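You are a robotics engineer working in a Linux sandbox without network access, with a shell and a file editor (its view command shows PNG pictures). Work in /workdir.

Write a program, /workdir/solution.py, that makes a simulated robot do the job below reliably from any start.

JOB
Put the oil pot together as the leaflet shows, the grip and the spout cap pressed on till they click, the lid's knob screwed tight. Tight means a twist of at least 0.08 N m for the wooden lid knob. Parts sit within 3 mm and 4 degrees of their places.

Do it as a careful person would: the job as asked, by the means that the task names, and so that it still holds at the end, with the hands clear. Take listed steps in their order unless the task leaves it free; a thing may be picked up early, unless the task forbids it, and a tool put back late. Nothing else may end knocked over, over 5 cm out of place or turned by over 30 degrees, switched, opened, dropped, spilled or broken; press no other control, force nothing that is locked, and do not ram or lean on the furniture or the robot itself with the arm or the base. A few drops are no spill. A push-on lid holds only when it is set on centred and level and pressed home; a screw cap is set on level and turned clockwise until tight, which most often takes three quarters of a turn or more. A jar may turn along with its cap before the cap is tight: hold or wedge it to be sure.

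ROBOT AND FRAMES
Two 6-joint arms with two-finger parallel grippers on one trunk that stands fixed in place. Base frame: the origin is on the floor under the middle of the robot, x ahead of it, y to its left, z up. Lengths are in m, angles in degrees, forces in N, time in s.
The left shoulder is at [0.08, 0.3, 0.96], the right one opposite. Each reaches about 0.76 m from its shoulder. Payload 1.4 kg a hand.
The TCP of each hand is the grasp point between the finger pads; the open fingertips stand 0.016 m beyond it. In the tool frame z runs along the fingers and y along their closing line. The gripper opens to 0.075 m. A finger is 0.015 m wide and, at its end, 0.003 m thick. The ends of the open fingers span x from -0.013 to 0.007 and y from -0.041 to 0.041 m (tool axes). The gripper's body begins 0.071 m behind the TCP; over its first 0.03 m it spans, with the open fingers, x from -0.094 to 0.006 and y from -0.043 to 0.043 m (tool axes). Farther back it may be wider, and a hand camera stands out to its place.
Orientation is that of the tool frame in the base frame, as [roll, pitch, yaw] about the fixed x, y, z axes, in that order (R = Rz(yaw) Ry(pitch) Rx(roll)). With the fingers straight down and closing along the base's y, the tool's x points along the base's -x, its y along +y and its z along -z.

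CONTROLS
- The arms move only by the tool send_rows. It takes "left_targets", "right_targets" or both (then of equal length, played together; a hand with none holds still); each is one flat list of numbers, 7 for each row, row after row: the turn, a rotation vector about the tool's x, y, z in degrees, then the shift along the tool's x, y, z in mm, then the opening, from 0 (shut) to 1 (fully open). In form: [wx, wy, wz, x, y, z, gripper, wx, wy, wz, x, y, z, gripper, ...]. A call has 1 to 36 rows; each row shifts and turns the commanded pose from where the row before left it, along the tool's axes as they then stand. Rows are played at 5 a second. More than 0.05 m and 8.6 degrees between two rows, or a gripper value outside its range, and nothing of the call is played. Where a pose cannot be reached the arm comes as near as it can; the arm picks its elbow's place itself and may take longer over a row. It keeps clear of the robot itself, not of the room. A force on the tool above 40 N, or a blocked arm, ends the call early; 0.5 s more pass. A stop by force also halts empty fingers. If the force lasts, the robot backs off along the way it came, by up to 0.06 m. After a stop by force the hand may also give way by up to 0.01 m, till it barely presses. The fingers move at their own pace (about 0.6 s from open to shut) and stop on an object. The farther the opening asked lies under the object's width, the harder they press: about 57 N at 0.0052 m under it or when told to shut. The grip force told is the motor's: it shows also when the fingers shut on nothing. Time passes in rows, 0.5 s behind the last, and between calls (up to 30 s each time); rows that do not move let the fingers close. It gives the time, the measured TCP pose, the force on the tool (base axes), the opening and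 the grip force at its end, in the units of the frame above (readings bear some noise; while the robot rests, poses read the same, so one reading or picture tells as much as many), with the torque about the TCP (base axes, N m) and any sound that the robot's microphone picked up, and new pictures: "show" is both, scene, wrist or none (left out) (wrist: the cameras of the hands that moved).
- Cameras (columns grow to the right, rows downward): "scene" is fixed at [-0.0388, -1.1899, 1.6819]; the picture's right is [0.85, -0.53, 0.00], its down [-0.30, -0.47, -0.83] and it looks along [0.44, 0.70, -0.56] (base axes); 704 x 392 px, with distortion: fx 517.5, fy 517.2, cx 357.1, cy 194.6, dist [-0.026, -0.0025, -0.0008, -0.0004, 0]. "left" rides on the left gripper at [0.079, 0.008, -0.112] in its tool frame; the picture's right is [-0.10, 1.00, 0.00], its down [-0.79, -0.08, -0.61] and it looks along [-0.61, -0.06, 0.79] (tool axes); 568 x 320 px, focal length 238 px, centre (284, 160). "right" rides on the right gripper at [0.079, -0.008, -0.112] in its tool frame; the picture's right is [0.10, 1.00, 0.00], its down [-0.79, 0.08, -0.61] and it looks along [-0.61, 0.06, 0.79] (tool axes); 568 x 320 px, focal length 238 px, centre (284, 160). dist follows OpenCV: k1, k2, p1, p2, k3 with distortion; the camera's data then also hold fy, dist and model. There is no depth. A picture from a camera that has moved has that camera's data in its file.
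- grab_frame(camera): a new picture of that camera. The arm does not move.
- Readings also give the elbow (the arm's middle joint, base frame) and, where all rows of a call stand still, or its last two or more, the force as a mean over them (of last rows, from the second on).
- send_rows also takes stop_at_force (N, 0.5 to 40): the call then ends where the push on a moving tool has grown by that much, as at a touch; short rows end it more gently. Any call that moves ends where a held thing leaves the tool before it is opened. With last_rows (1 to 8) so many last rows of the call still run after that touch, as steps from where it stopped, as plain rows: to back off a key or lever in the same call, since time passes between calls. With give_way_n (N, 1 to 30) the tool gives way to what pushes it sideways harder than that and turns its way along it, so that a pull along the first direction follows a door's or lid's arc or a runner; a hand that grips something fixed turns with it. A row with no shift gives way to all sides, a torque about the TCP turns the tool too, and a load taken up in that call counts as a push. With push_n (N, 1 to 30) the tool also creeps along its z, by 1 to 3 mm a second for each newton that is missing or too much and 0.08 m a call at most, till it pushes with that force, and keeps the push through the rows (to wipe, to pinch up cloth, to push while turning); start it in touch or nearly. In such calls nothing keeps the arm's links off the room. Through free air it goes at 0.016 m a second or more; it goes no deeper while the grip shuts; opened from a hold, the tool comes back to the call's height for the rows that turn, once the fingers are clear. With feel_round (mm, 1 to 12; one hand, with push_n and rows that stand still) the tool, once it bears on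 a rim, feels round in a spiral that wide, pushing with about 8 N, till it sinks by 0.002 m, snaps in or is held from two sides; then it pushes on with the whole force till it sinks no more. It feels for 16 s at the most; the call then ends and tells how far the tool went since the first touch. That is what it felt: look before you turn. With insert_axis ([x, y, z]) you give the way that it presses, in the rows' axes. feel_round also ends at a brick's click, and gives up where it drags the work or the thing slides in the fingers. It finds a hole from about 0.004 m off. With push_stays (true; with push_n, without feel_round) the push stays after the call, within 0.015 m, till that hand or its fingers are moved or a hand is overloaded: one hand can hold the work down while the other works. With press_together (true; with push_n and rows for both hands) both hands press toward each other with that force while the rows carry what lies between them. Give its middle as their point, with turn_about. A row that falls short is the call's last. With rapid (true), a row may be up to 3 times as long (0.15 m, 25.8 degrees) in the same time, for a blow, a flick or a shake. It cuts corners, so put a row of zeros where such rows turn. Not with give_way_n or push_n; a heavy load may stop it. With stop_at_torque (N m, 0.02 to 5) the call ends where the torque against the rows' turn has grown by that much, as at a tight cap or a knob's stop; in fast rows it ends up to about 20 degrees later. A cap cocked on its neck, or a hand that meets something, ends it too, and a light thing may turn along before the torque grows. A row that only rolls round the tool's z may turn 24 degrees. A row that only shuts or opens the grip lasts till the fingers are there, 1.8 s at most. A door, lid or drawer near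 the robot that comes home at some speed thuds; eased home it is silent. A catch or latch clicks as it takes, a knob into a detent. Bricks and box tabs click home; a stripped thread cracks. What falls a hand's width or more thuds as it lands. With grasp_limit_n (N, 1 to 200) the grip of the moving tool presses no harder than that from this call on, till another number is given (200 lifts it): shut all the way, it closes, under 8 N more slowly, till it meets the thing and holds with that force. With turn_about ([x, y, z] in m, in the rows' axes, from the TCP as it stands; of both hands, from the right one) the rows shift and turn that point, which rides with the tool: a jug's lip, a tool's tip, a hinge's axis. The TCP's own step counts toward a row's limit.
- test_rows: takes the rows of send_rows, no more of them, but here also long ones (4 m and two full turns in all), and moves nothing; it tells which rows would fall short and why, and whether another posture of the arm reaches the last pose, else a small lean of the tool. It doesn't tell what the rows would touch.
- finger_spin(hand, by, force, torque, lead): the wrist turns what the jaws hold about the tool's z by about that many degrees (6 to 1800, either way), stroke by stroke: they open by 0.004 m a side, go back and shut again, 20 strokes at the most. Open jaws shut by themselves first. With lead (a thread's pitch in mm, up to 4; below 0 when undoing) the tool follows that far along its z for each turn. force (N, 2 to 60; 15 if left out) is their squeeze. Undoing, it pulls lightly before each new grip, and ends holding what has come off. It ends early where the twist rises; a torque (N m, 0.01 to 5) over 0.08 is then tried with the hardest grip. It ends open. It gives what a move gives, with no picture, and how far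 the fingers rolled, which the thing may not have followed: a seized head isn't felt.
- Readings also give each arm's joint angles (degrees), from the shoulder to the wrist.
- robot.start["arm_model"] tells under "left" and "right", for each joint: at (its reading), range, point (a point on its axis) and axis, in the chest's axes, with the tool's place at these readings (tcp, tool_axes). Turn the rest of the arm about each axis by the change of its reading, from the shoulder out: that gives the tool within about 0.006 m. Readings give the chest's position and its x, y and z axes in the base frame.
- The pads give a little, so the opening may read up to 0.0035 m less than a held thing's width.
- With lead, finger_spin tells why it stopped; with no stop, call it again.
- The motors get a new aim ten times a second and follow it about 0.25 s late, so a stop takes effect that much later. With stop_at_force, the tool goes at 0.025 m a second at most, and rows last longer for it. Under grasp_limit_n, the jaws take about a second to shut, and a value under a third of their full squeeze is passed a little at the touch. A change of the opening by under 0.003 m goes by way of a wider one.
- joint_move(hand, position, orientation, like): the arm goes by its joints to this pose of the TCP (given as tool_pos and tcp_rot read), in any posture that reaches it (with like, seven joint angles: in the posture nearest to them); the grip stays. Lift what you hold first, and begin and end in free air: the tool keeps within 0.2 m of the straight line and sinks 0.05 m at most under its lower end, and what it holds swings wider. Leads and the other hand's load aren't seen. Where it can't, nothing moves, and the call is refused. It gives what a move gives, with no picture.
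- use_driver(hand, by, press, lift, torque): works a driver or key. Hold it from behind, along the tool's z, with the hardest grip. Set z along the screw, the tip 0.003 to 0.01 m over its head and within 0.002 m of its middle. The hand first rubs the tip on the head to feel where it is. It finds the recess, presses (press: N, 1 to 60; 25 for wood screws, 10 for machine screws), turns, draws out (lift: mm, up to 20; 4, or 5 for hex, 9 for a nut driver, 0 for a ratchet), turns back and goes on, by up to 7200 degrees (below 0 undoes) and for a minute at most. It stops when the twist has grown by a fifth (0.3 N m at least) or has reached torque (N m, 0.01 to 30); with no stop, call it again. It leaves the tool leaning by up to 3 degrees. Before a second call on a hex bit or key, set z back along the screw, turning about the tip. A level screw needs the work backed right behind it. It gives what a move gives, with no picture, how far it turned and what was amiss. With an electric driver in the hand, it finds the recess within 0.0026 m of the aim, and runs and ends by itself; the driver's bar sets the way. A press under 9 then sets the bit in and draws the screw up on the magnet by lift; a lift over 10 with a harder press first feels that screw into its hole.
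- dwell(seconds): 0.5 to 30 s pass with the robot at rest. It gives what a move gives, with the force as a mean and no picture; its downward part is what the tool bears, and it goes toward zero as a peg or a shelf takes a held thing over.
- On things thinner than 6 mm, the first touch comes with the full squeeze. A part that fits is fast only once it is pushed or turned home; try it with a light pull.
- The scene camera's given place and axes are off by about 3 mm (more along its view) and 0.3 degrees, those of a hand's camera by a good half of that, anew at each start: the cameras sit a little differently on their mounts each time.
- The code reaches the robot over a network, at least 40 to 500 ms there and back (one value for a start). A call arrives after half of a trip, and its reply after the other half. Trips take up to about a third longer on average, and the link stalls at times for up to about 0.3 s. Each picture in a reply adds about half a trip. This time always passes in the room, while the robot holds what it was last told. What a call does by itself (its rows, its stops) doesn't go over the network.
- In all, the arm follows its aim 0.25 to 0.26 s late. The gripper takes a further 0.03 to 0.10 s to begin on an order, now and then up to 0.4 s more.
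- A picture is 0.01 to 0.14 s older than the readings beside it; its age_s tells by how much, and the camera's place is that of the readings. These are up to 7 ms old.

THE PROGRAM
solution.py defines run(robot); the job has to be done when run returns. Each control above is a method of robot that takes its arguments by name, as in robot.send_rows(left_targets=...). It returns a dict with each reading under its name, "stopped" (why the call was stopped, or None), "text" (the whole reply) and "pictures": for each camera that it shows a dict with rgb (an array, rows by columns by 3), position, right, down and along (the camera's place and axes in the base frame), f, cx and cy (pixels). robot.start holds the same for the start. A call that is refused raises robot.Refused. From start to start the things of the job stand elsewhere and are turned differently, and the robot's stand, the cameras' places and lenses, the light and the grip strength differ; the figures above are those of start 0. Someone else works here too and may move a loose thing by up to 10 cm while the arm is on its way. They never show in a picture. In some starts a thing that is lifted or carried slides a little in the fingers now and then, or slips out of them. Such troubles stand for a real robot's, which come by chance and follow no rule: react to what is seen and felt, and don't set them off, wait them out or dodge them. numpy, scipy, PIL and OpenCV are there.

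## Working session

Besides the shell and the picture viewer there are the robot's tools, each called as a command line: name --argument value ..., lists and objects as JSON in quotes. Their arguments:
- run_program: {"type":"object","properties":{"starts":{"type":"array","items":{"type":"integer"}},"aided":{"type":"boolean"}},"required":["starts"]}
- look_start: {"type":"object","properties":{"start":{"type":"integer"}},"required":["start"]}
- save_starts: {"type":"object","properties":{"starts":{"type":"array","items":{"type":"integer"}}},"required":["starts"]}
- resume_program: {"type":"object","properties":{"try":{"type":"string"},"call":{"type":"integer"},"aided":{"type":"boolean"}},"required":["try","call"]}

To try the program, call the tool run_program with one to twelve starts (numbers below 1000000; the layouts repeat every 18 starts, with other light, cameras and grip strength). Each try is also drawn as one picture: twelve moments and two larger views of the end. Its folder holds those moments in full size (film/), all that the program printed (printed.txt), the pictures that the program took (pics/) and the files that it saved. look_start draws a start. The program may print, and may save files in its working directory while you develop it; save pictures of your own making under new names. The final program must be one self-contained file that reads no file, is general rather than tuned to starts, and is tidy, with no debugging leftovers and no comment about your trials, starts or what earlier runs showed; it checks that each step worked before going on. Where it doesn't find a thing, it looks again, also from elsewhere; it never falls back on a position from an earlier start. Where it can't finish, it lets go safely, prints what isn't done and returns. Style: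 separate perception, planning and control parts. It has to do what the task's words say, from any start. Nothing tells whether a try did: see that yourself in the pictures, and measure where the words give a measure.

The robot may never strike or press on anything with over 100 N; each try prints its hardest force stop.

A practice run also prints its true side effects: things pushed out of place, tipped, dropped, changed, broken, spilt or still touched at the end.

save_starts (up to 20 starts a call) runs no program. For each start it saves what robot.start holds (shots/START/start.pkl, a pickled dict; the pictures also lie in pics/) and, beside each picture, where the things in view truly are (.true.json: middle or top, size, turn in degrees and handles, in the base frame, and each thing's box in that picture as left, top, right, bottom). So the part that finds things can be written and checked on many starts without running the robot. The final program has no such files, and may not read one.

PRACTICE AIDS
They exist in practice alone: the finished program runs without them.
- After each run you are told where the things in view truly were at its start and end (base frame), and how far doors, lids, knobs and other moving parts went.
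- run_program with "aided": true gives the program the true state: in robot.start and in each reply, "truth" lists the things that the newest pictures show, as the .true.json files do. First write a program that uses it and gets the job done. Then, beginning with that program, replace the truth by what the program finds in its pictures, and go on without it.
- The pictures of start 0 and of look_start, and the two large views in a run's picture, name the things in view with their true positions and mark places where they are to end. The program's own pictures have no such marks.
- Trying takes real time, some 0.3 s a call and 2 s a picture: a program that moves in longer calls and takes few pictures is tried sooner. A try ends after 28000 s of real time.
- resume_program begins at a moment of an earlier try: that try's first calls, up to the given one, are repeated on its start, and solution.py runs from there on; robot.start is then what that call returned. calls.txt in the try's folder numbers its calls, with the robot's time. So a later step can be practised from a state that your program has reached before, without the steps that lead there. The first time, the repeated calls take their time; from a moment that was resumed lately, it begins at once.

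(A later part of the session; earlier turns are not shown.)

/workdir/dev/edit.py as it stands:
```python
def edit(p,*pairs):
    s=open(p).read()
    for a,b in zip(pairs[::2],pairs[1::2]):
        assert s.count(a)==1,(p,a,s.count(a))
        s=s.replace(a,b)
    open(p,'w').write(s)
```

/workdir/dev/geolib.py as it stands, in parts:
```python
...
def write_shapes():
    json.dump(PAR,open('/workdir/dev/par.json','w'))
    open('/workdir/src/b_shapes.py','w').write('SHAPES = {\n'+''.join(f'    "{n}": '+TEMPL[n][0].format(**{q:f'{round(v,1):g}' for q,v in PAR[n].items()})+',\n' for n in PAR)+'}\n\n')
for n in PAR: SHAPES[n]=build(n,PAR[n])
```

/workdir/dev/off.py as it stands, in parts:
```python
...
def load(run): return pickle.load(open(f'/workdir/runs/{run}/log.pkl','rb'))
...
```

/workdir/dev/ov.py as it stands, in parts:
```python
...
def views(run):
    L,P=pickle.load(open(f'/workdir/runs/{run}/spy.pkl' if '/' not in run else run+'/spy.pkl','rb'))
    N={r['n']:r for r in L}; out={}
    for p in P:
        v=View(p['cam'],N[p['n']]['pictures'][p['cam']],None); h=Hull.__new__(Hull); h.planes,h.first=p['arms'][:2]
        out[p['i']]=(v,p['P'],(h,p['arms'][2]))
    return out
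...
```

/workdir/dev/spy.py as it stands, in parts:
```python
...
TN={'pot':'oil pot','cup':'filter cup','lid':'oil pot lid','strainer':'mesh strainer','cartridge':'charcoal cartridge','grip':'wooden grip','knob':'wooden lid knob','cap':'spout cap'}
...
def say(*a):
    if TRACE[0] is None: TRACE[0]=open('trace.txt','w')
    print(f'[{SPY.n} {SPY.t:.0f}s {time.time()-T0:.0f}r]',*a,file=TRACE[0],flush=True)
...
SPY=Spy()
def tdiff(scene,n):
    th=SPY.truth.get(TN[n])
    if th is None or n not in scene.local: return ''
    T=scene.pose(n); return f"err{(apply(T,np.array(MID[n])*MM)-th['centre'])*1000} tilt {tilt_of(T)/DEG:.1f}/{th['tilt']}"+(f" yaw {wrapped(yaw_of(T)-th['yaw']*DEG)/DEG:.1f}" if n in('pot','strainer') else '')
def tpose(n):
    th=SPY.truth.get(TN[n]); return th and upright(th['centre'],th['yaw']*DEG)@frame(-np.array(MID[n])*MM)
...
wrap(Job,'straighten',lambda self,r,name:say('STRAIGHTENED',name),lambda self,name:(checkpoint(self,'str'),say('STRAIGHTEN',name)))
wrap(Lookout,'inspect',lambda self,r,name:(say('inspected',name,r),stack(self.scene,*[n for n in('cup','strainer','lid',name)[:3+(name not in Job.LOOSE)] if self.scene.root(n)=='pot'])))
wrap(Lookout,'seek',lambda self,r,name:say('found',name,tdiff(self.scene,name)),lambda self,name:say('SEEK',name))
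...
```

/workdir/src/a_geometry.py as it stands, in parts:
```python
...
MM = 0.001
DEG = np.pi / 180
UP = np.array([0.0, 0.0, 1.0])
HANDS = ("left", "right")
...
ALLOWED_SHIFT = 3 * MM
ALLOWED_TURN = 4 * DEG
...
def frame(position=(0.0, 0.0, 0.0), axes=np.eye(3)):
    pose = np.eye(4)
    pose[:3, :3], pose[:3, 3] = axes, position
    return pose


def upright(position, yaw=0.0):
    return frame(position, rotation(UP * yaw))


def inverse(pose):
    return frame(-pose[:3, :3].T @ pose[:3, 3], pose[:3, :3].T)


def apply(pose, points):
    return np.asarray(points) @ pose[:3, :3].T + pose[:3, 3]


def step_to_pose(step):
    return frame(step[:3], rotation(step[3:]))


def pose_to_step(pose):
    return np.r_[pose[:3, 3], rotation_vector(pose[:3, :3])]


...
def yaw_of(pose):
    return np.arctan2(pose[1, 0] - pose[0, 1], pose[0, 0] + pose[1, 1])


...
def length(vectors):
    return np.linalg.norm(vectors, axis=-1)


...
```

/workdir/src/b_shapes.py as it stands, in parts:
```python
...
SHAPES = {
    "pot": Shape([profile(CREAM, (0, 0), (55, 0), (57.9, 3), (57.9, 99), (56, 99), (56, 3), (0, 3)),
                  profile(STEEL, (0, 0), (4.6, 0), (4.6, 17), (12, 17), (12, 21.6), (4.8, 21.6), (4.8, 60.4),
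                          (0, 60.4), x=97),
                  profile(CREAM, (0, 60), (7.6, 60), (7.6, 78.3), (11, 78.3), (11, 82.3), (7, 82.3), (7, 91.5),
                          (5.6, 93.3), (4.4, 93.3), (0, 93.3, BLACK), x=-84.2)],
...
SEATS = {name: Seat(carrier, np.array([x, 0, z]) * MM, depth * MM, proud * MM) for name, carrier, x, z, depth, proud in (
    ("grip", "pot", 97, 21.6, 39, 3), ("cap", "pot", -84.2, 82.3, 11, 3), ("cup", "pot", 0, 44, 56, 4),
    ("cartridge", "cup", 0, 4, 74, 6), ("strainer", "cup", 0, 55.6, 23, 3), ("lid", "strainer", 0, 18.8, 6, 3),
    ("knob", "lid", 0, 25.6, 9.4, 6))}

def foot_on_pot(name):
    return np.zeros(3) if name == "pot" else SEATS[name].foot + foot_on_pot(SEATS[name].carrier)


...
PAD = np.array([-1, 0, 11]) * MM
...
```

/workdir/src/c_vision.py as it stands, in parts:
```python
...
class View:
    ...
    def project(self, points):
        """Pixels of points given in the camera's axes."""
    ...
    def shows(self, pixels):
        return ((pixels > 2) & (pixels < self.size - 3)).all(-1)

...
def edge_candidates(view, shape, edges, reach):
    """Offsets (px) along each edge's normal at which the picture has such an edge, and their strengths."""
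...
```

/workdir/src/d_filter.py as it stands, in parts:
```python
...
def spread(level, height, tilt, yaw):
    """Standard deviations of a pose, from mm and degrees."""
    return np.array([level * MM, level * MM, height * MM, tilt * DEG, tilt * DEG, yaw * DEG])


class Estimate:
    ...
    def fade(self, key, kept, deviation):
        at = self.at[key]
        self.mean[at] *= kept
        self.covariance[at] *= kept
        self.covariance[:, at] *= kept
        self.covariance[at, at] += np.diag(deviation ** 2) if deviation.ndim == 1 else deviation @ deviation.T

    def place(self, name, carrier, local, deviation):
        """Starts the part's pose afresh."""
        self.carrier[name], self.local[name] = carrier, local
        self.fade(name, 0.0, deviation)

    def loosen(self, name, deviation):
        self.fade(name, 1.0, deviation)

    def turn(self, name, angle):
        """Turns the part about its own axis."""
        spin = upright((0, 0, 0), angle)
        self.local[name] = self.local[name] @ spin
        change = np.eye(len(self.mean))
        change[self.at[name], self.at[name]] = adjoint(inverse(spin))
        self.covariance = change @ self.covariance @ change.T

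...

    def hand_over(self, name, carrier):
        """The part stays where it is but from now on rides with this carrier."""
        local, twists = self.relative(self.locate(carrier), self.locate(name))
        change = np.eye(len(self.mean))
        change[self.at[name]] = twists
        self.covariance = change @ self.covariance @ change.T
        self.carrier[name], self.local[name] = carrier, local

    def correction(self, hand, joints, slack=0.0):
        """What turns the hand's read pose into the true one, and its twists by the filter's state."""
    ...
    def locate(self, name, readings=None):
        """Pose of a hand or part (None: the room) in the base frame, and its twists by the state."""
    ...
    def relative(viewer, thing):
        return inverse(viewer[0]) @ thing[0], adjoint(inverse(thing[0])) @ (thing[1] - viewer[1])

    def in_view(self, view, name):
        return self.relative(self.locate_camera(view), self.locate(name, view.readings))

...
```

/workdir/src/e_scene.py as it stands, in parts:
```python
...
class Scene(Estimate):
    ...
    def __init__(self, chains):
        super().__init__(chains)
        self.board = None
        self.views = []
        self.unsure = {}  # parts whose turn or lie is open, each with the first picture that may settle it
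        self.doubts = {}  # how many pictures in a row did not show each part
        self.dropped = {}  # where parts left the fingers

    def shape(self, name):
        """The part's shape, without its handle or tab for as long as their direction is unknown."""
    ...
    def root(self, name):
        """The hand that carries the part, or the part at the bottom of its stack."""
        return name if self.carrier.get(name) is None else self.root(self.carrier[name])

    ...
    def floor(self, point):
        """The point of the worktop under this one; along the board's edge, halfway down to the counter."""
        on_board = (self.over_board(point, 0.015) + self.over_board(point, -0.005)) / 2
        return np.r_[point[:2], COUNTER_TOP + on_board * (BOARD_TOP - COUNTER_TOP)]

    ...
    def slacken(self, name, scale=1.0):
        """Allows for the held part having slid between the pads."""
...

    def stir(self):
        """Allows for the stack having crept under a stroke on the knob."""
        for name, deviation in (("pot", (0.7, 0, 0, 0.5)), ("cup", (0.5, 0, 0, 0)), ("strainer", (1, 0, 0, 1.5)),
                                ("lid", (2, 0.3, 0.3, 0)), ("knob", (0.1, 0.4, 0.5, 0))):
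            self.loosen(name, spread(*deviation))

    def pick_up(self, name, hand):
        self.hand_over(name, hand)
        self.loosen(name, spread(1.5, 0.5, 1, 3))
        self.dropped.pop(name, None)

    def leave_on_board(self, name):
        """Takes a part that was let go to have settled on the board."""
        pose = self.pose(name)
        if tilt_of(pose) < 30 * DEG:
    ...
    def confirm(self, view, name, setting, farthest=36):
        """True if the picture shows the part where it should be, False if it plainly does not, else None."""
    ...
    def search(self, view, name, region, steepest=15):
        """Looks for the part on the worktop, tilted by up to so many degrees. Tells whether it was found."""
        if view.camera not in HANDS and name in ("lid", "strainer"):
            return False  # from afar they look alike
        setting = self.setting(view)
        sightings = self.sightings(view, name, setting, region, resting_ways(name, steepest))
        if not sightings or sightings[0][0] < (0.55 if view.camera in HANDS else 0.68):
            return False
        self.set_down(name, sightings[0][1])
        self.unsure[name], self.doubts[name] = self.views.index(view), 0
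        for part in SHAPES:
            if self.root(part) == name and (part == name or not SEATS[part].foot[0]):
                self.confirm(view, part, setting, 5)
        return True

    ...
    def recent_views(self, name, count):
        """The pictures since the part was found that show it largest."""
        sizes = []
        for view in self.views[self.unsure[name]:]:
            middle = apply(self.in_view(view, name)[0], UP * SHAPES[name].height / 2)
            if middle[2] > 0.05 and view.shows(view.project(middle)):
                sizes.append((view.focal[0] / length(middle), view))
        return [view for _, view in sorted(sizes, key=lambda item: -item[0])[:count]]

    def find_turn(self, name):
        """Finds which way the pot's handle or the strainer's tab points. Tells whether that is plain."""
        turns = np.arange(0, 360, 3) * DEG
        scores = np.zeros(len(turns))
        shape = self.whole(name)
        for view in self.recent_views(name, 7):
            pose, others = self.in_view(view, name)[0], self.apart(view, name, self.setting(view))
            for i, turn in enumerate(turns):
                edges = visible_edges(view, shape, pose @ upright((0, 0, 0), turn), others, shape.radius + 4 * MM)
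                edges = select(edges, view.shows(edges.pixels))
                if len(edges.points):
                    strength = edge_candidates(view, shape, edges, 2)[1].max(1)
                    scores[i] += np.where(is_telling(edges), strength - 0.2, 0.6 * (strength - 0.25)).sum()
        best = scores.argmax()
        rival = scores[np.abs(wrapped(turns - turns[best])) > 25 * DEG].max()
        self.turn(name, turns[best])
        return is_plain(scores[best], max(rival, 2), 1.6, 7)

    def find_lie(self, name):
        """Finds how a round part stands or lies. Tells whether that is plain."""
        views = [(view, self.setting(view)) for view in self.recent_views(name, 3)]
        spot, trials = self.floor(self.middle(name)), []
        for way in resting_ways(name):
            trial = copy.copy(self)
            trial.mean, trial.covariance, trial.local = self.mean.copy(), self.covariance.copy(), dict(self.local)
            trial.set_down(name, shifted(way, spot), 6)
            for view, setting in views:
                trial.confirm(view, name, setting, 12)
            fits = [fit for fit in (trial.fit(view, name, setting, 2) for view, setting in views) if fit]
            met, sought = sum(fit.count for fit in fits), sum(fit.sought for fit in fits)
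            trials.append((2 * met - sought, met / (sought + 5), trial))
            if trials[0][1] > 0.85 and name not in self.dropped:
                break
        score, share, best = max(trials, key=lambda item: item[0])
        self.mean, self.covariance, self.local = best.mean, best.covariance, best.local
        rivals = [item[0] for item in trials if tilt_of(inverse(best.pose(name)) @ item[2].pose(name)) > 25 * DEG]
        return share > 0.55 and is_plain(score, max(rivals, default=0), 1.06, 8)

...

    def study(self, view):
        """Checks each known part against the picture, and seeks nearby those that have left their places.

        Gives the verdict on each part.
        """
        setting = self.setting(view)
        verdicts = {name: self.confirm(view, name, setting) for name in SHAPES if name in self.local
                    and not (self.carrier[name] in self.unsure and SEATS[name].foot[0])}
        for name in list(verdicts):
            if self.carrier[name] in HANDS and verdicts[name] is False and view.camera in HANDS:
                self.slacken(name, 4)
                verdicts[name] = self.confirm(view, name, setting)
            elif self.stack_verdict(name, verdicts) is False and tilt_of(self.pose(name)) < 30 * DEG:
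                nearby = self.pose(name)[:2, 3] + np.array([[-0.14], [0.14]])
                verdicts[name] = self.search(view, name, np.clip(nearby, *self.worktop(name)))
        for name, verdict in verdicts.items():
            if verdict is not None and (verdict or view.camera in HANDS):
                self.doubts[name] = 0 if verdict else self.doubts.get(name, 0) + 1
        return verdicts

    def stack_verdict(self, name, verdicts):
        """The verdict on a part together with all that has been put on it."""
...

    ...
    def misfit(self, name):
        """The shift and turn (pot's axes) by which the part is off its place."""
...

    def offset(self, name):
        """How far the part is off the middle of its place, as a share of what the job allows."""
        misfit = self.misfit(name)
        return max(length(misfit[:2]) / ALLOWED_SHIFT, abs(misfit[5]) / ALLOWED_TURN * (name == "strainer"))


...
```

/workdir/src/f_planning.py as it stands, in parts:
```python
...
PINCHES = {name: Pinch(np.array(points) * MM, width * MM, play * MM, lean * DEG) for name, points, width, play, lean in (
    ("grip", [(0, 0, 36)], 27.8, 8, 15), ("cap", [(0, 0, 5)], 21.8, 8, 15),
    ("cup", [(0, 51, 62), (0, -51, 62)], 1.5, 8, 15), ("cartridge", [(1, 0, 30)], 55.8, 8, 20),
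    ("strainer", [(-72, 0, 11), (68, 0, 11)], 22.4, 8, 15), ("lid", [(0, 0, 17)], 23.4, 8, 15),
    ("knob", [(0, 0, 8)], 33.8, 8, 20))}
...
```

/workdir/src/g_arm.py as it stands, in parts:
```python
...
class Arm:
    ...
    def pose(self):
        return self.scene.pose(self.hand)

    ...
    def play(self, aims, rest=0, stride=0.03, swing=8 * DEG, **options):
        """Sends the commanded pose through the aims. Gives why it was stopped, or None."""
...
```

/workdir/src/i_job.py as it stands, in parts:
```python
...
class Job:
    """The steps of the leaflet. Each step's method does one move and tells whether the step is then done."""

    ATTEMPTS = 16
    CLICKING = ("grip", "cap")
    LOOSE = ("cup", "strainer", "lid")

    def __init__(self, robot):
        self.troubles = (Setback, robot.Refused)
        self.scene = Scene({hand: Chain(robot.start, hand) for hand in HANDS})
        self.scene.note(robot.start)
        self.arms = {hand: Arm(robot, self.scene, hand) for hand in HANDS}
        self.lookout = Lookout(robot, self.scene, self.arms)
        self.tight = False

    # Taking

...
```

```bash
cd /workdir && export OMP_NUM_THREADS=1 && cat > dev/patch.py <<'E'
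def op_study(view):
    r=sc.study(view)
    for n in sc.local:
        if sc.carrier[n] in HANDS and any(t['name']==TN[n] for t in N[SPY.n].get('truth') or []):
            h=sc.carrier[n]; y=(inverse(sc.local[n]))[:3,1]; 
            s=f"  HELD {n} {h} y-axis in part {np.degrees(y)} pad in part {apply(inverse(sc.local[n]),PAD)*1000} ycen {apply(sc.local[n],PINCHES[n].points[0]*[0,0,1])[1]*1000:.1f} {tdiff(sc,n)}"
            if n=='strainer': s+=f" TRUE y-axis {np.degrees((inverse(tpose(n))@sc.pose(h))[:3,1])}"
            say(s)
    return r
E
(python dev/per.py 017_start11 > /tmp/p11.txt 2>&1 & python dev/per.py 017_start0 > /tmp/p0.txt 2>&1; wait); grep -h "HELD" /tmp/p0.txt /tmp/p11.txt | awk '$5=="strainer" || NR%3==0' | cut -c1-220
```

```text
[33 87s 12r]   HELD grip right y-axis in part [-23.3  52.3  -0.4] pad in part [-1.1 -1.  43.1] ycen 0.5 err[-1.5  0.8 -0. ] tilt 0.5/0
[71 137s 13r]   HELD cap right y-axis in part [11.9 56.  -0.3] pad in part [-0.2 -0.4 11.7] ycen 0.4 err[-0.9  0.5 -0.6] tilt 0.4/0
[79 153s 14r]   HELD cap right y-axis in part [11.9 56.  -0.1] pad in part [-0.3 -0.3 11.7] ycen 0.4 err[-1.6  0.6  0.5] tilt 0.1/0
[122 228s 16r]   HELD cup right y-axis in part [-34.   46.1  -0.5] pad in part [ 30.4 -41.2  67.5] ycen 51.2 err[-1.7  0.   0.5] tilt 0.8/1
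[128 240s 16r]   HELD cup right y-axis in part [-33.9  46.1  -0.7] pad in part [ 30.5 -41.4  67.4] ycen 51.4 err[-1.6  0.4  0.6] tilt 0.5/0
[168 300s 17r]   HELD cartridge right y-axis in part [23.3 52.3  0.3] pad in part [ 2.3 -0.7 36.8] ycen -0.3 err[-2.9  0.7 -0.1] tilt 0.3/0
[205 349s 18r]   HELD strainer right y-axis in part [-57.3   0.2  -0. ] pad in part [ -0.6 -73.6  14.4] ycen -0.3 err[-2.1  0.9 -0.9] tilt 0.8/1 yaw 1.2 TRUE y-axis [-57.3  -1.    0.1]
[207 354s 18r]   HELD strainer right y-axis in part [-57.3   0.    0.2] pad in part [ -0.4 -72.6  14.4] ycen -0.4 err[-2.5 -0.2  0. ] tilt 0.4/0 yaw 0.9 TRUE y-axis [-57.3  -0.9   0.6]
[231 390s 19r]   HELD strainer right y-axis in part [57.3  0.  -0.1] pad in part [ -0.5 -68.6  18.1] ycen 0.5 err[-2.2 -0.1  0.2] tilt 1.0/1 yaw -0.2 TRUE y-axis [57.3 -0.2 -0.7]
[233 398s 19r]   HELD strainer right y-axis in part [57.3 -0.3 -0.2] pad in part [  0.1 -68.5  17.6] ycen -0.4 err[-2.3  0.8 -0.9] tilt 0.8/0 yaw -0.1 TRUE y-axis [57.3 -0.4 -0.1]
[235 405s 19r]   HELD strainer right y-axis in part [57.3 -0.3 -0.1] pad in part [  0.1 -68.2  18.4] ycen -0.4 err[-2.1 -0.3 -1.1] tilt 0.4/0 yaw -0.2 TRUE y-axis [57.3 -0.4 -0.1]
[240 410s 19r]   HELD strainer right y-axis in part [57.3 -0.1 -0.2] pad in part [  0.1 -68.5  18.2] ycen -0.1 err[-2.4 -0.2 -0.7] tilt 0.3/0 yaw -0.0 TRUE y-axis [57.3 -0.1 -0.3]
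[241 411s 19r]   HELD strainer right y-axis in part [57.3 -0.1 -0.2] pad in part [  0.1 -68.3  18.6] ycen -0.2 err[-2.2 -0.4 -0.6] tilt 0.1/0 yaw -0.1 TRUE y-axis [57.3 -0.1 -0.3]
[283 473s 20r]   HELD lid right y-axis in part [-49.6  28.7   0.1] pad in part [ 0.7  0.5 26.9] ycen 0.3 err[-2.6  0.7 -0.5] tilt 1.0/2
[315 518s 21r]   HELD knob right y-axis in part [33.8 46.3 -0.3] pad in part [-0.3 -0.7 14.7] ycen 0.8 err[-1.   0.8  0.2] tilt 0.6/1
[323 535s 22r]   HELD knob right y-axis in part [33.8 46.3 -0. ] pad in part [ 0.1 -0.5 14.4] ycen 0.4 err[-1.8  2.2 -0.3] tilt 0.4/0
[467 843s 28r]   HELD strainer right y-axis in part [57.3 -0.2 -0.5] pad in part [ -1.2 -68.6  19.6] ycen 1.1 err[0.4 4.3 1.2] tilt 0.4/0 yaw -0.1 TRUE y-axis [57.3 -0.3 -0.1]
[555 1005s 31r]   HELD strainer right y-axis in part [57.3 -0.2 -0.1] pad in part [ -0.6 -70.5  18.2] ycen 0.4 err[-2.1  3.4  1.2] tilt 0.5/0 yaw -0.0 TRUE y-axis [57.3 -0.2  0.4]
[579 1036s 32r]   HELD strainer right y-axis in part [57.3 -0.2 -0.3] pad in part [ -0.  -68.9  18.3] ycen -0.1 err[-2.1  2.1  1.8] tilt 0.4/0 yaw 0.3 TRUE y-axis [57.3  0.2  0.1]
[33 89s 16r]   HELD grip right y-axis in part [-42.3  38.6  -0.2] pad in part [-1.6 -1.  42. ] ycen -0.5 err[-1.  -0.3 -0.6] tilt 0.4/1
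[41 103s 16r]   HELD grip right y-axis in part [-42.3  38.6  -0.1] pad in part [-1.7 -0.9 42.1] ycen -0.6 err[-0.6 -0.3  0.1] tilt 0.1/0
[90 169s 17r]   HELD cap left y-axis in part [33.6 46.4  0.4] pad in part [-1.5 -0.  13.2] ycen 0.9 err[-1.6 -0.4 -0.2] tilt 0.5/2
[128 217s 19r]   HELD cup left y-axis in part [ 0.  57.3  0.3] pad in part [ 0.1 50.6 69.1] ycen -50.6 err[-1.6 -0.   0.4] tilt 3.0/2
[135 232s 19r]   HELD cup left y-axis in part [-0.  57.3 -0.2] pad in part [ 0.3 50.7 69.2] ycen -50.6 err[-1.  -0.3  0.1] tilt 0.9/0
[155 259s 20r]   HELD cup left y-axis in part [-0.1 57.3 -0. ] pad in part [ 0.7 50.8 69. ] ycen -50.8 err[-1.5 -0.2 -0.2] tilt 1.8/1
[199 312s 21r]   HELD cartridge right y-axis in part [-11.6  56.1  -0.1] pad in part [ 1.  -1.  37.2] ycen 1.2 err[-0.9 -1.3  1.1] tilt 0.3/1
[213 336s 22r]   HELD cartridge right y-axis in part [-11.6  56.1  -0.1] pad in part [ 2.  -1.3 37.4] ycen 1.7 err[-2.4 -0.5  0.5] tilt 0.3/1
[262 410s 26r]   HELD strainer right y-axis in part [-57.1   4.3   0.3] pad in part [ -4.8 -71.3  17.7] ycen 0.6 err[-1.7 -0.7  0.5] tilt 1.7/1 yaw 5.0 TRUE y-axis [-57.3  -0.7  -0.4]
[264 416s 26r]   HELD strainer right y-axis in part [-57.1   4.3   0.3] pad in part [ -4.8 -71.2  17.8] ycen 0.5 err[-1.9 -1.6  2.3] tilt 0.3/3 yaw 4.4 TRUE y-axis [-57.3  -0.    0.5]
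[266 421s 26r]   HELD strainer right y-axis in part [-57.    6.1   0.7] pad in part [ -3.1 -65.3  16.5] ycen 3.8 err[-8.4  1.3  1.9] tilt 2.9/3 yaw 6.2 TRUE y-axis [-57.3  -0.1   0.5]
[269 424s 26r]   HELD strainer right y-axis in part [-57.1   5.1   0.5] pad in part [ -3.9 -67.6  16.8] ycen 2.0 err[-6.5  0.3  1.3] tilt 0.9/1 yaw 5.9 TRUE y-axis [-57.3  -0.8   0.9]
[270 425s 27r]   HELD strainer right y-axis in part [-57.1   5.1   0.4] pad in part [ -3.7 -67.2  16.7] ycen 2.3 err[-7.   0.5  1.4] tilt 0.9/1 yaw 6.0 TRUE y-axis [-57.3  -0.8   0.8]
[304 476s 28r]   HELD strainer left y-axis in part [-57.3   1.3  -0.6] pad in part [ -1.5 -70.4  18.3] ycen 0.2 err[-3.  -0.7 -0.6] tilt 0.6/0 yaw 0.9 TRUE y-axis [-57.3   0.4  -0. ]
[327 517s 29r]   HELD lid left y-axis in part [ 54.5 -17.6   0.8] pad in part [-0.5 -2.  25.7] ycen -0.3 err[-1.8  1.   1. ] tilt 0.8/1
[337 532s 30r]   HELD lid left y-axis in part [ 54.5 -17.6   0.6] pad in part [-0.2 -1.7 25.6] ycen -0.4 err[-2.8  0.6  0.3] tilt 0.2/1
[372 591s 30r]   HELD knob right y-axis in part [-11.8  56.1  -0.5] pad in part [ 1.6 -0.2 14.8] ycen 0.5 err[-0.2  0.5  0.1] tilt 1.1/2
[391 614s 31r]   HELD knob right y-axis in part [-11.7  56.1  -0.7] pad in part [-0.5 -1.  15. ] ycen 0.9 err[ 1.   1.8 -0.1] tilt 0.3/1
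[397 624s 32r]   HELD knob right y-axis in part [-11.8  56.1  -0.7] pad in part [ 1.4 -0.4 14.9] ycen 0.8 err[-0.5  0.7 -0.4] tilt 1.1/0
[526 859s 36r]   HELD strainer left y-axis in part [-57.3  -0.4  -0.8] pad in part [  2.4 -72.3  22.8] ycen 2.1 err[-1.  -1.2  0.1] tilt 1.1/0 yaw -1.1 TRUE y-axis [-57.3   0.8   0.1]
[555 894s 37r]   HELD strainer left y-axis in part [-57.3   0.4   1.7] pad in part [  0.9 -72.9  16.8] ycen 1.3 err[-0.9 -1.2  0.2] tilt 1.7/0 yaw 0.2 TRUE y-axis [-57.3   0.2   0.8]
[674 1115s 42r]   HELD strainer left y-axis in part [-57.3  -0.3   0.3] pad in part [  1.7 -71.9  19.9] ycen 1.3 err[-2.5  0.1  0.7] tilt 0.8/0 yaw 0.4 TRUE y-axis [-57.3  -0.7   0.3]
[759 1277s 46r]   HELD strainer left y-axis in part [-57.3   1.1   0.9] pad in part [ -0.9 -72.5  18.1] ycen 0.4 err[-0.9 -1.7  1.4] tilt 1.1/0 yaw 1.4 TRUE y-axis [-57.3  -0.4   0.5]
[824 1384s 50r]   HELD strainer left y-axis in part [-57.3  -0.2   0.6] pad in part [  0.3 -72.3  19.3] ycen -0.1 err[-1.5 -2.2  0.8] tilt 0.7/0 yaw -0.4 TRUE y-axis [-57.3   0.1   0.3]
```

```bash
cd /workdir && export OMP_NUM_THREADS=1 && python - <<'E'
import sys; sys.path.insert(0,'dev')
from edit import edit
edit('src/d_filter.py',
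"""        self.mean[at] *= kept
        self.covariance[at] *= kept
        self.covariance[:, at] *= kept
""","""        self.mean[at] *= kept
        self.covariance[at] *= np.reshape(kept, (-1, 1))
        self.covariance[:, at] *= kept
""",
"""    def turn(self, name, angle):""","""    def relax(self, name, local, kept, deviation):
        \"\"\"Keeps only these shares of how the part's pose differs from the given one.\"\"\"
        self.local[name] = local @ step_to_pose(pose_to_step(inverse(local) @ self.local[name]) * kept)
        self.fade(name, kept, deviation)

    def turn(self, name, angle):""",
"""    def hand_over(self, name, carrier):
        \"\"\"The part stays where it is but from now on rides with this carrier.\"\"\"
        local, twists = self.relative(self.locate(carrier), self.locate(name))
        change = np.eye(len(self.mean))
        change[self.at[name]] = twists
        self.covariance = change @ self.covariance @ change.T
        self.carrier[name], self.local[name] = carrier, local

""","")
edit('src/e_scene.py',
"""        self.dropped = {}  # where parts left the fingers
""","""        self.dropped = {}  # where parts left the fingers
        self.mishaps = {hand: [] for hand in HANDS}  # the postures in which something went wrong
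""",
"""        \"\"\"Allows for the stack having crept under a stroke on the knob.\"\"\"
        for name, deviation in (("pot", (0.7, 0, 0, 0.5)), ("cup", (0.5, 0, 0, 0)), ("strainer", (1, 0, 0, 1.5)),
                                ("lid", (2, 0.3, 0.3, 0)), ("knob", (0.1, 0.4, 0.5, 0))):
            self.loosen(name, spread(*deviation))

    def pick_up(self, name, hand):
        self.hand_over(name, hand)
        self.loosen(name, spread(1.5, 0.5, 1, 3))
        self.dropped.pop(name, None)

    def leave_on_board(self, name):
        \"\"\"Takes a part that was let go to have settled on the board.\"\"\"
""","""        \"\"\"Allows for the loose parts on the pot having shifted within their play.\"\"\"
        for name in LOOSE:
            if self.root(name) == "pot":
                self.relax(name, frame(SEATS[name].foot), [0.7, 0.7, 0, 0, 0, 1], spread(0.9, 0.25, 0.15, name == "strainer"))
        if self.root("knob") == "pot":
            self.loosen("knob", spread(0.1, 0.4, 0.5, 0))

    def pick_up(self, name, hand, hold):
        self.place(name, hand, hold, spread(0.4, 0.4, 0.3, 0.3))
        self.slacken(name)
        self.dropped.pop(name, None)

    def leave_on_pot(self, name):
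        \"\"\"Takes a part that is let go to have settled in its seat.\"\"\"
        yaw = yaw_of(inverse(self.pose(SEATS[name].carrier)) @ self.pose(name))
        self.stir()
        self.place(name, SEATS[name].carrier, upright(SEATS[name].foot, yaw), spread(1.5, 1.5, 1.5, name == "strainer"))
        self.loosen("pot", spread(2, 0, 0, 1.5))

    def leave_on_board(self, name):
        \"\"\"Takes a part that is let go to have settled on the board.\"\"\"
""",
"""        sizes = []
        for view in self.views[self.unsure[name]:]:
            middle = apply(self.in_view(view, name)[0], UP * SHAPES[name].height / 2)
            if middle[2] > 0.05 and view.shows(view.project(middle)):
""","""        sizes, farthest = [], 0.27 if name in ("cap", "knob") else np.inf  # from afar these look alike however they lie
        for view in self.views[self.unsure[name]:]:
            middle = apply(self.in_view(view, name)[0], UP * SHAPES[name].height / 2)
            if middle[2] > 0.05 and length(middle) < farthest and view.shows(view.project(middle)):
""",
"""        turns = np.arange(0, 360, 3) * DEG
""","""        turns = (np.arange(-30, 30, 0.75) if self.carrier[name] else np.arange(0, 360, 3)) * DEG
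""",
"""                    strength = edge_candidates(view, shape, edges, 2)[1].max(1)
""","""                    offsets, strength = edge_candidates(view, shape, edges, 2)
                    strength = (strength * (1 - 0.1 * offsets ** 2)).max(1)
""",
"""> 25 * DEG].max()""","""> 12 * DEG].max()""",
"""        spot, trials = self.floor(self.middle(name)), []
""","""        if not views:
            return False
        spot, trials = self.floor(self.middle(name)), []
""",
"""        verdicts = {name: self.confirm(view, name, setting) for name in SHAPES if name in self.local
                    and not (self.carrier[name] in self.unsure and SEATS[name].foot[0])}
""","""        verdicts = {name: self.confirm(view, name, setting) for name in SHAPES if self.is_tracked(name)}
""",
"""    def study(self, view):""","""    def is_tracked(self, name):
        \"\"\"Whether the part's place is known, and enough of it shows there to be fitted.\"\"\"
        if name not in self.local or (name == "strainer" and name in self.carrier.values()):
            return False
        return not (self.carrier[name] in self.unsure and SEATS[name].foot[0])

    def study(self, view):""",
"""        for name, verdict in verdicts.items():
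            if verdict is not None""","""        for name in verdicts:
            verdict = self.stack_verdict(name, verdicts)
            if verdict is not None""",
"""            if self.root(part) == name and (part == name or not SEATS[part].foot[0]):""","""            if self.root(part) == name and self.is_tracked(part):""",
"""        return max(length(misfit[:2]) / ALLOWED_SHIFT, abs(misfit[5]) / ALLOWED_TURN * (name == "strainer"))""",
"""        return abs(misfit[5]) / ALLOWED_TURN if name == "strainer" else length(misfit[:2]) / ALLOWED_SHIFT""",
"""How far the part is off the middle of its place, as a share""","""How far the strainer is turned, or another part shifted, from its place, as a share""")
edit('src/b_shapes.py',"""

def foot_on_pot(name):""","""CLICKING = ("grip", "cap")
LOOSE = ("cup", "strainer", "lid")


def foot_on_pot(name):""")
E
cat > dev/patch.py <<'E'
def op_pick_up(name,hand):
    if sc.root(name)=='pot': return
    L=inverse(sc.pose(hand))@sc.pose(name); sc.pick_up(name,hand,L)
def op_hand_over(name,carrier):
    if carrier and sc.root(name)=='pot':
        sc.stir(); sc.place(name,carrier,frame(SEATS[name].foot),spread(1.5,.2,.2,1)); sc.turn(name,-sc.misfit(name)[5]); sc.loosen('pot',spread(1.5,0,0,1))
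    elif carrier: sc.leave_on_pot(name)
    else: sc.leave_on_board(name)
def op_leave_on_board(name): pass
def op_place(*a): pass
def op_stir(): sc.stir(); sc.loosen('pot',spread(.5,0,0,.5))
def op_loosen(name,d):
    if name=='pot' and d[0]<1.5*MM: sc.loosen(name,d)
def op_study(view):
    if sc.root('knob')=='pot' and any(0.015<r.opening<0.025 for r in view.readings.values()): return {}
    return sc.study(view)
E
sed -i 's/Job.LOOSE/LOOSE/' dev/spy.py
cat > dev/sur.py <<'E'
import pickle,numpy as np,sys
np.set_printoptions(suppress=True,precision=0,linewidth=200)
for R in sys.argv[1:]:
  F=pickle.load(open(f'/tmp/rp/{R}/fits.pkl','rb')); print(R)
  for f in F:
    if f['s']>20: print(f['n'],f['i'],f['cam'],f['name'],f['root'],round(f['s']),'share %.2f/%d'%(f['fit'][3],f['fit'][4]),np.degrees(f['rd'][f['cam']][1]) if f['cam']!='scene' else '')
E
(python dev/per.py 017_start11 > /tmp/p11.txt 2>&1 & python dev/per.py 017_start0 > /tmp/p0.txt 2>&1; wait); grep "SUM\|Error\|KEY" /tmp/p0.txt /tmp/p11.txt -h; python dev/sur.py 017_start0 017_start11
```

```text
SUM 017_start0 fits 417 median 0.6 mean(clip70) 2.20 >20: 6 >70: 6
SUM   cup 0 17 mean [ 0.1  0.2 -0. ] rms [0.3 0.5 0.3]
SUM   cup 1 43 mean [0.2 0.2 0. ] rms [0.3 0.3 0.1]
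SUM   strainer 0 5 mean [ 0.3 -1.   0.  -1.5] rms [0.4 1.  0.1 1.6]
SUM   lid 1 60 mean [0.4 0.1 0.1] rms [0.5 0.6 0.4]
SUM   left ('foot', [-6.2, 1.7, 0.4, 0.2, -1.5, 0.1]) ('offset', [-0.6, 0.4, 1.1, -1.9, -2.3, 0.7]) ('sag', [0.8, -0.6, 2.1])
SUM   right ('foot', [-3.6, -1.0, -0.8, -0.1, -1.4, 0.1]) ('offset', [0.2, 0.4, 0.5, -0.8, 0.7, 2.5]) ('sag', [1.5, -0.2, 1.5])
SUM 017_start11 fits 514 median 1.8 mean(clip70) 3.65 >20: 13 >70: 1
SUM   cup 0 34 mean [ 0.5 -0.1 -0.3] rms [0.8 0.6 0.4]
SUM   cup 1 70 mean [ 0.1 -0.5 -0.1] rms [0.9 0.9 0.2]
SUM   strainer 0 13 mean [-0.  -0.5  0.4 -0.4] rms [0.3 0.7 0.6 0.4]
SUM   lid 1 83 mean [-0.3 -0.9  0.5] rms [0.8 1.3 0.9]
SUM   left ('foot', [2.9, 0.1, -1.1, -0.0, -1.1, 0.1]) ('offset', [-0.5, -0.6, 0.6, 0.4, -1.2, 2.7]) ('sag', [2.2, -0.1, 1.6])
SUM   right ('foot', [15.8, -6.3, -8.9, 0.1, -0.7, -0.1]) ('offset', [-0.6, -0.5, -0.2, 4.9, -2.2, 1.2]) ('sag', [2.5, -1.5, 1.1])
017_start0
317 71 right cap cap 126 share 0.64/14 [15. 32. 63. 60. 90. -1.]
323 73 right cap cap 151 share 0.64/14 [15. 33. 64. 58. 90. -1.]
338 75 right cap cap 128 share 0.72/18 [15. 33. 60. 62. 89. -1.]
441 96 right cap cap 196 share 0.63/17 [15. 34. 60. 60. 89. -2.]
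543 118 right cap cap 206 share 0.67/18 [15. 34. 60. 60. 89. -2.]
592 128 right cap cap 173 share 0.71/17 [15. 35. 60. 60. 89. -3.]
017_start11
186 37 right cup pot 20 share 0.84/159 [ 26.  11. 110.   2.  75. -14.]
358 77 right knob knob 46 share 0.56/25 [-23.  57.  36.  76.  78.  68.]
416 90 right lid pot 31 share 0.52/75 [ 25.  52.  33.  61.  57. -46.]
574 116 right lid pot 63 share 0.56/80 [ 26.  54.  27.  64.  57. -45.]
576 117 right lid pot 80 share 0.59/85 [ 26.  55.  25.  65.  57. -45.]
581 118 right lid pot 45 share 0.58/83 [ 26.  55.  26.  64.  57. -45.]
588 120 right lid pot 24 share 0.63/87 [ 26.  55.  26.  64.  57. -45.]
590 121 right lid pot 24 share 0.58/83 [ 26.  56.  25.  64.  57. -45.]
598 122 right lid pot 24 share 0.64/125 [ 26.  57.  25.  65.  57. -45.]
650 128 left lid pot 23 share 0.57/86 [33. 47. 39. 66. 90. -3.]
690 139 right lid pot 22 share 0.54/96 [ 26.  55.  30.  63.  57. -46.]
694 140 right lid pot 67 share 0.77/131 [ 26.  59.  26.  66.  57. -47.]
839 168 left lid pot 20 share 0.70/110 [ 41.  41.  59.  49. 125.  42.]
```

```bash
cd /workdir && grep -n "search\|lie\|turn\|LOST" /tmp/p0.txt | cut -c1-200 | tail -22; grep "look \(66\|67\|68\|69\|70\|71\) " /tmp/p0.txt | cut -c1-250; grep "look \(8[4-9]\|9[0-3]\|11[4-9]\) \|SITS lid" /tmp/p11.txt | sed -n '/look 84/,/look 119/p' | cut -c1-200 | head -70
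```

```text
2:[17 42s 1r]   search 0 pot True [(0.85, [513.0, -178.0], 0), (0.85, [522.0, -168.0], 0)] err[ 8.5 -1.7  0. ] tilt 0.0/0 yaw -104.0
3:[17 42s 2r]   search 0 cartridge True [(0.89, [538.0, -540.0], 0), (0.86, [540.0, -551.0], 13)] err[-0.1  3.7 -0.7] tilt 0.6/0
4:[17 42s 2r]   search 0 knob True [(0.96, [444.0, -516.0], 0), (0.96, [452.0, -512.0], 0)] err[-0.8  3.1  0. ] tilt 0.0/0
5:[17 42s 3r]   search 0 cap True [(0.92, [374.0, -343.0], 0)] err[-0.6  4.3 -0. ] tilt 0.0/0
7:[17 42s 4r]   search 1 lid True [(1.0, [395.0, 231.0], 0), (0.95, [392.0, 233.0], 9)] err[-8.6  4.  -0.2] tilt 2.8/0
9:[17 42s 5r]   search 2 cup True [(0.9, [508.0, 45.0], 0), (0.62, [522.0, 35.0], 0)] err[-6.1 -2.3  0. ] tilt 0.0/0
10:[17 42s 5r]   search 2 grip True [(0.95, [384.0, -140.0], 0), (0.95, [379.0, -120.0], 0)] err[-6.1 -1.7 -0. ] tilt 0.0/0
13:[17 42s 6r]   search 4 strainer True [(0.84, [507.0, -353.0], 0)] err[ 10.8 -12.5   0.3] tilt 0.0/0 yaw 90.0
17:[17 42s 9r]   turn pot True [119.6   2. ] err[-0.6  0.7 -0.1] tilt 0.0/0 yaw 1.0
18:[17 42s 9r]   lie cartridge True [156.   0.] err[-0.4  0.2 -0.5] tilt 0.6/0
19:[17 42s 9r]   lie knob False None err[-0.9  0.4 -0. ] tilt 0.0/0
20:[17 42s 9r]   lie cap False None err[-0.9  0.5  0. ] tilt 0.0/0
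21:[17 42s 9r]   lie lid True [210.   0.] err[-2.   0.2  0.4] tilt 0.6/0
22:[17 42s 9r]   lie cup True [255.   0.] err[-2.   0.8  0.1] tilt 0.1/0
23:[17 42s 9r]   lie grip True [148.   0.] err[-1.4  0.6  0. ] tilt 0.0/0
24:[17 42s 10r]   turn strainer True [34.6  4.8] err[-1.4  0.6  0.3] tilt 0.0/0 yaw -0.0
34:[58 110s 12r]   lie cap False None err[-1.3  0.2  0. ] tilt 0.0/0
44:[100 172s 14r]   lie cap False None err[ -1.1   0.8 -82. ] tilt 0.0/0
46:[106 197s 15r]   search 26 cup True [(0.99, [419.0, 59.0], 0), (0.47, [430.0, 44.0], 0)] err[-1.6  0.8  0.2] tilt 0.0/0
48:[106 197s 15r]   lie cup True [111.   0.] err[-1.5  0.7  0.1] tilt 0.0/0
56:[150 260s 16r]   search 34 cap True [(0.65, [616.0, -264.0], 0), (0.65, [607.0, -277.0], 0)] err[ 72.6  -2.8 -81.3] tilt 3.0/0
116:[302 490s 21r]   lie knob True [178.   0.] err[-1.9  0.2  0.1] tilt 0.0/0
[301 489s 21r] look 66 right pot?.20/7/.0/.0/-1 cup?.16/31/.8/.1/-1 grip+.84/49/.9/.5/0 cap?.57/8/.2/.7/-1 lid+.97/197/1.0/1.0/3
[302 490s 21r] look 67 left pot?.39/23/1.0/.2/-1 cup+.97/102/1.0/.4/2 lid+.73/80/1.0/1.0/3
[305 504s 21r] look 68 right knob+1.00/60/.9/1.0/0
[307 507s 21r] look 69 right knob+1.00/81/1.0/1.0/0
[315 518s 21r] look 70 right knob+.97/58/.9/1.0/0
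[317 523s 21r] look 71 right pot?.13/3/.0/.0/-1 cup+.77/24/.0/.0/0 grip+1.00/73/1.0/.8/0 knob+1.00/59/1.0/1.0/2 cap-.64/14/1.0/.4/126 lid+.87/124/1.0/1.0/2
[391 614s 26r] look 84 right lid+.86/131/1.0/.8/0
[391 614s 26r]    SITS lid [  0.6   2.3   1.1   0.4  -0.6 167.7] TRUE[1.  3.  0.2] t0
[393 620s 26r] look 85 left pot?.33/13/.0/.0/-1 cup+.84/51/1.0/.3/2 lid?.46/53/1.0/1.0/-1
[396 622s 26r] look 86 right cup?.64/7/.0/.0/-1 lid+.81/135/1.0/1.0/3
[396 622s 26r]    SITS lid [  0.7   2.4   1.    0.5  -0.7 167.7] TRUE[1.  3.  0.2] t0
[397 624s 27r] look 87 left pot?.36/13/.0/.0/-1 cup+.84/51/1.0/.3/1 lid?.41/48/1.0/1.0/-1
[412 637s 27r] look 88 right knob+.69/71/.9/1.0/3 lid+.89/135/1.0/.8/7
[412 637s 27r]    SITS lid [  1.3   1.4   0.2   0.3  -0.4 167.7] TRUE[2.  2.  0.2] t0
[413 638s 27r] look 89 left pot?.31/13/.0/.0/-1 cup+.84/36/1.0/.3/5 knob+.59/24/1.0/.8/4 lid?.40/44/1.0/.9/-1
[416 650s 28r] look 90 right lid+.52/75/1.0/.7/31
[416 650s 28r]    SITS lid [  1.1   1.1   0.9   0.4  -0.2 167.6] TRUE[2.  2.  0.2] t0
[418 652s 28r] look 91 right lid+.59/88/1.0/.7/5
[418 652s 28r]    SITS lid [  1.1   1.1   1.    0.4  -0.1 167.6] TRUE[2.  2.  0.2] t0
[426 660s 28r] look 92 right cup+.54/25/1.0/.0/2 lid+.70/145/.9/1.0/11
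[426 660s 28r]    SITS lid [  2.3  -2.3   0.7   0.3   0.1 167.6] TRUE[ 3.  -1.   2.2] t0
[434 679s 28r] look 93 right cup+.52/26/1.0/.0/2 lid+.76/148/.9/1.0/12
[434 679s 28r]    SITS lid [ -2.   -1.8   0.1   0.6   0.2 167.5] TRUE[-2.  -1.   0.2] t0
[441 690s 28r]    SITS lid [ -1.8  -2.7  -0.    0.5   0.1 167.6] TRUE[-2.  -2.   1.2] t0
[451 707s 29r]    SITS lid [ -2.8  -2.4   0.4   0.7  -0.2 167.5] TRUE[-3.  -1.   1.2] t0
[461 726s 29r]    SITS lid [ -2.7  -2.1   0.5   0.1   0.1 167.5] TRUE[-2.  -1.2  1.2] t0
[470 745s 29r]    SITS lid [ -2.7  -2.3   0.1   0.3   0.2 167.5] TRUE[-2.  -2.2  1.2] t0
[479 758s 29r]    SITS lid [ -3.6  -1.5   0.1   0.5   0.2 167.5] TRUE[-4.  -2.2  0.2] t0
[489 775s 29r]    SITS lid [ -4.8  -1.9   0.2   0.5   0.2 167.5] TRUE[-4.  -1.4  0.2] t0
[498 802s 29r]    SITS lid [ -4.9  -0.    0.7  -0.2  -0.5 167.6] TRUE[-4.   0.6  0.2] t0
[500 806s 29r]    SITS lid [ -4.8   0.1   1.    0.2  -0.7 167.5] TRUE[-4.   0.6  0.2] t0
[502 810s 30r]    SITS lid [ -5.   -0.5   1.1   0.1  -0.7 167.4] TRUE[-4.   0.6  0.2] t0
[504 814s 30r]    SITS lid [ -4.9  -0.6   1.1   0.2  -0.8 167.4] TRUE[-4.   0.6  0.2] t0
[506 819s 30r]    SITS lid [ -4.9  -0.    1.    0.   -0.8 167.5] TRUE[-4.   0.6  0.2] t0
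[509 831s 30r]    SITS lid [ -4.8  -0.    1.    0.1  -0.7 167.4] TRUE[-4.   0.6  0.2] t0
[512 844s 30r]    SITS lid [ -5.   -0.4   1.    0.1  -0.8 167.4] TRUE[-4.   0.6  0.2] t0
[514 846s 30r]    SITS lid [ -5.1  -0.5   1.    0.2  -0.9 167.4] TRUE[-4.   0.6  0.2] t0
[526 859s 31r]    SITS lid [ -5.   -0.5   0.9   0.1  -0.9 167.4] TRUE[-4.1  1.6  0.2] t0
[538 873s 31r]    SITS lid [ -2.6  -1.7   0.7   0.1  -0.3 168.3] TRUE[-2.  -0.3  0.2] t0
[540 877s 31r]    SITS lid [ -2.9  -1.6   1.    0.2  -0.5 168.3] TRUE[-2.  -0.3  0.2] t0
[542 881s 31r]    SITS lid [ -3.   -2.1   1.    0.2  -0.6 168.3] TRUE[-2.  -0.3  0.2] t0
[544 883s 31r]    SITS lid [ -3.1  -2.2   1.1   0.2  -0.7 168.3] TRUE[-2.  -0.3  0.2] t0
[555 894s 31r]    SITS lid [ -3.1  -2.2   0.9   0.1  -0.6 168.3] TRUE[-3.  -0.3  1.2] t0
[568 908s 31r] look 114 left pot+.58/45/1.0/.3/1 cup+.85/55/.9/.3/6 grip+.79/41/.9/1.0/2 lid+.53/79/.9/1.0/14
[568 908s 31r]    SITS lid [ -1.7  -0.6   0.8   0.1  -0.3 168.3] TRUE[-1.   0.7  0.2] t0
[570 912s 32r] look 115 left pot?.42/42/.9/.3/-1 cup+.84/65/.9/.3/5 grip+.95/80/1.0/1.0/4 cap-.00/0/.0/1.0/-1 lid+.80/132/.9/1.0/4
[570 912s 32r]    SITS lid [ -1.7  -0.6   1.    0.2  -0.5 168.3] TRUE[-1.   0.7  0.2] t0
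[574 928s 32r] look 116 right lid+.56/80/1.0/.7/63
[574 928s 32r]    SITS lid [ -1.9  -0.6   1.2   0.1  -0.3 168.3] TRUE[-1.   0.7  0.2] t0
[576 930s 32r] look 117 right lid-.59/85/1.0/.7/80
[581 937s 32r] look 118 right lid+.58/83/1.0/.7/45
[581 937s 32r]    SITS lid [ -2.   -0.7   1.5  -0.   -0.2 168.3] TRUE[-1.   0.7  0.2] t0
[583 939s 32r] look 119 right lid+.60/86/1.0/.7/4
```

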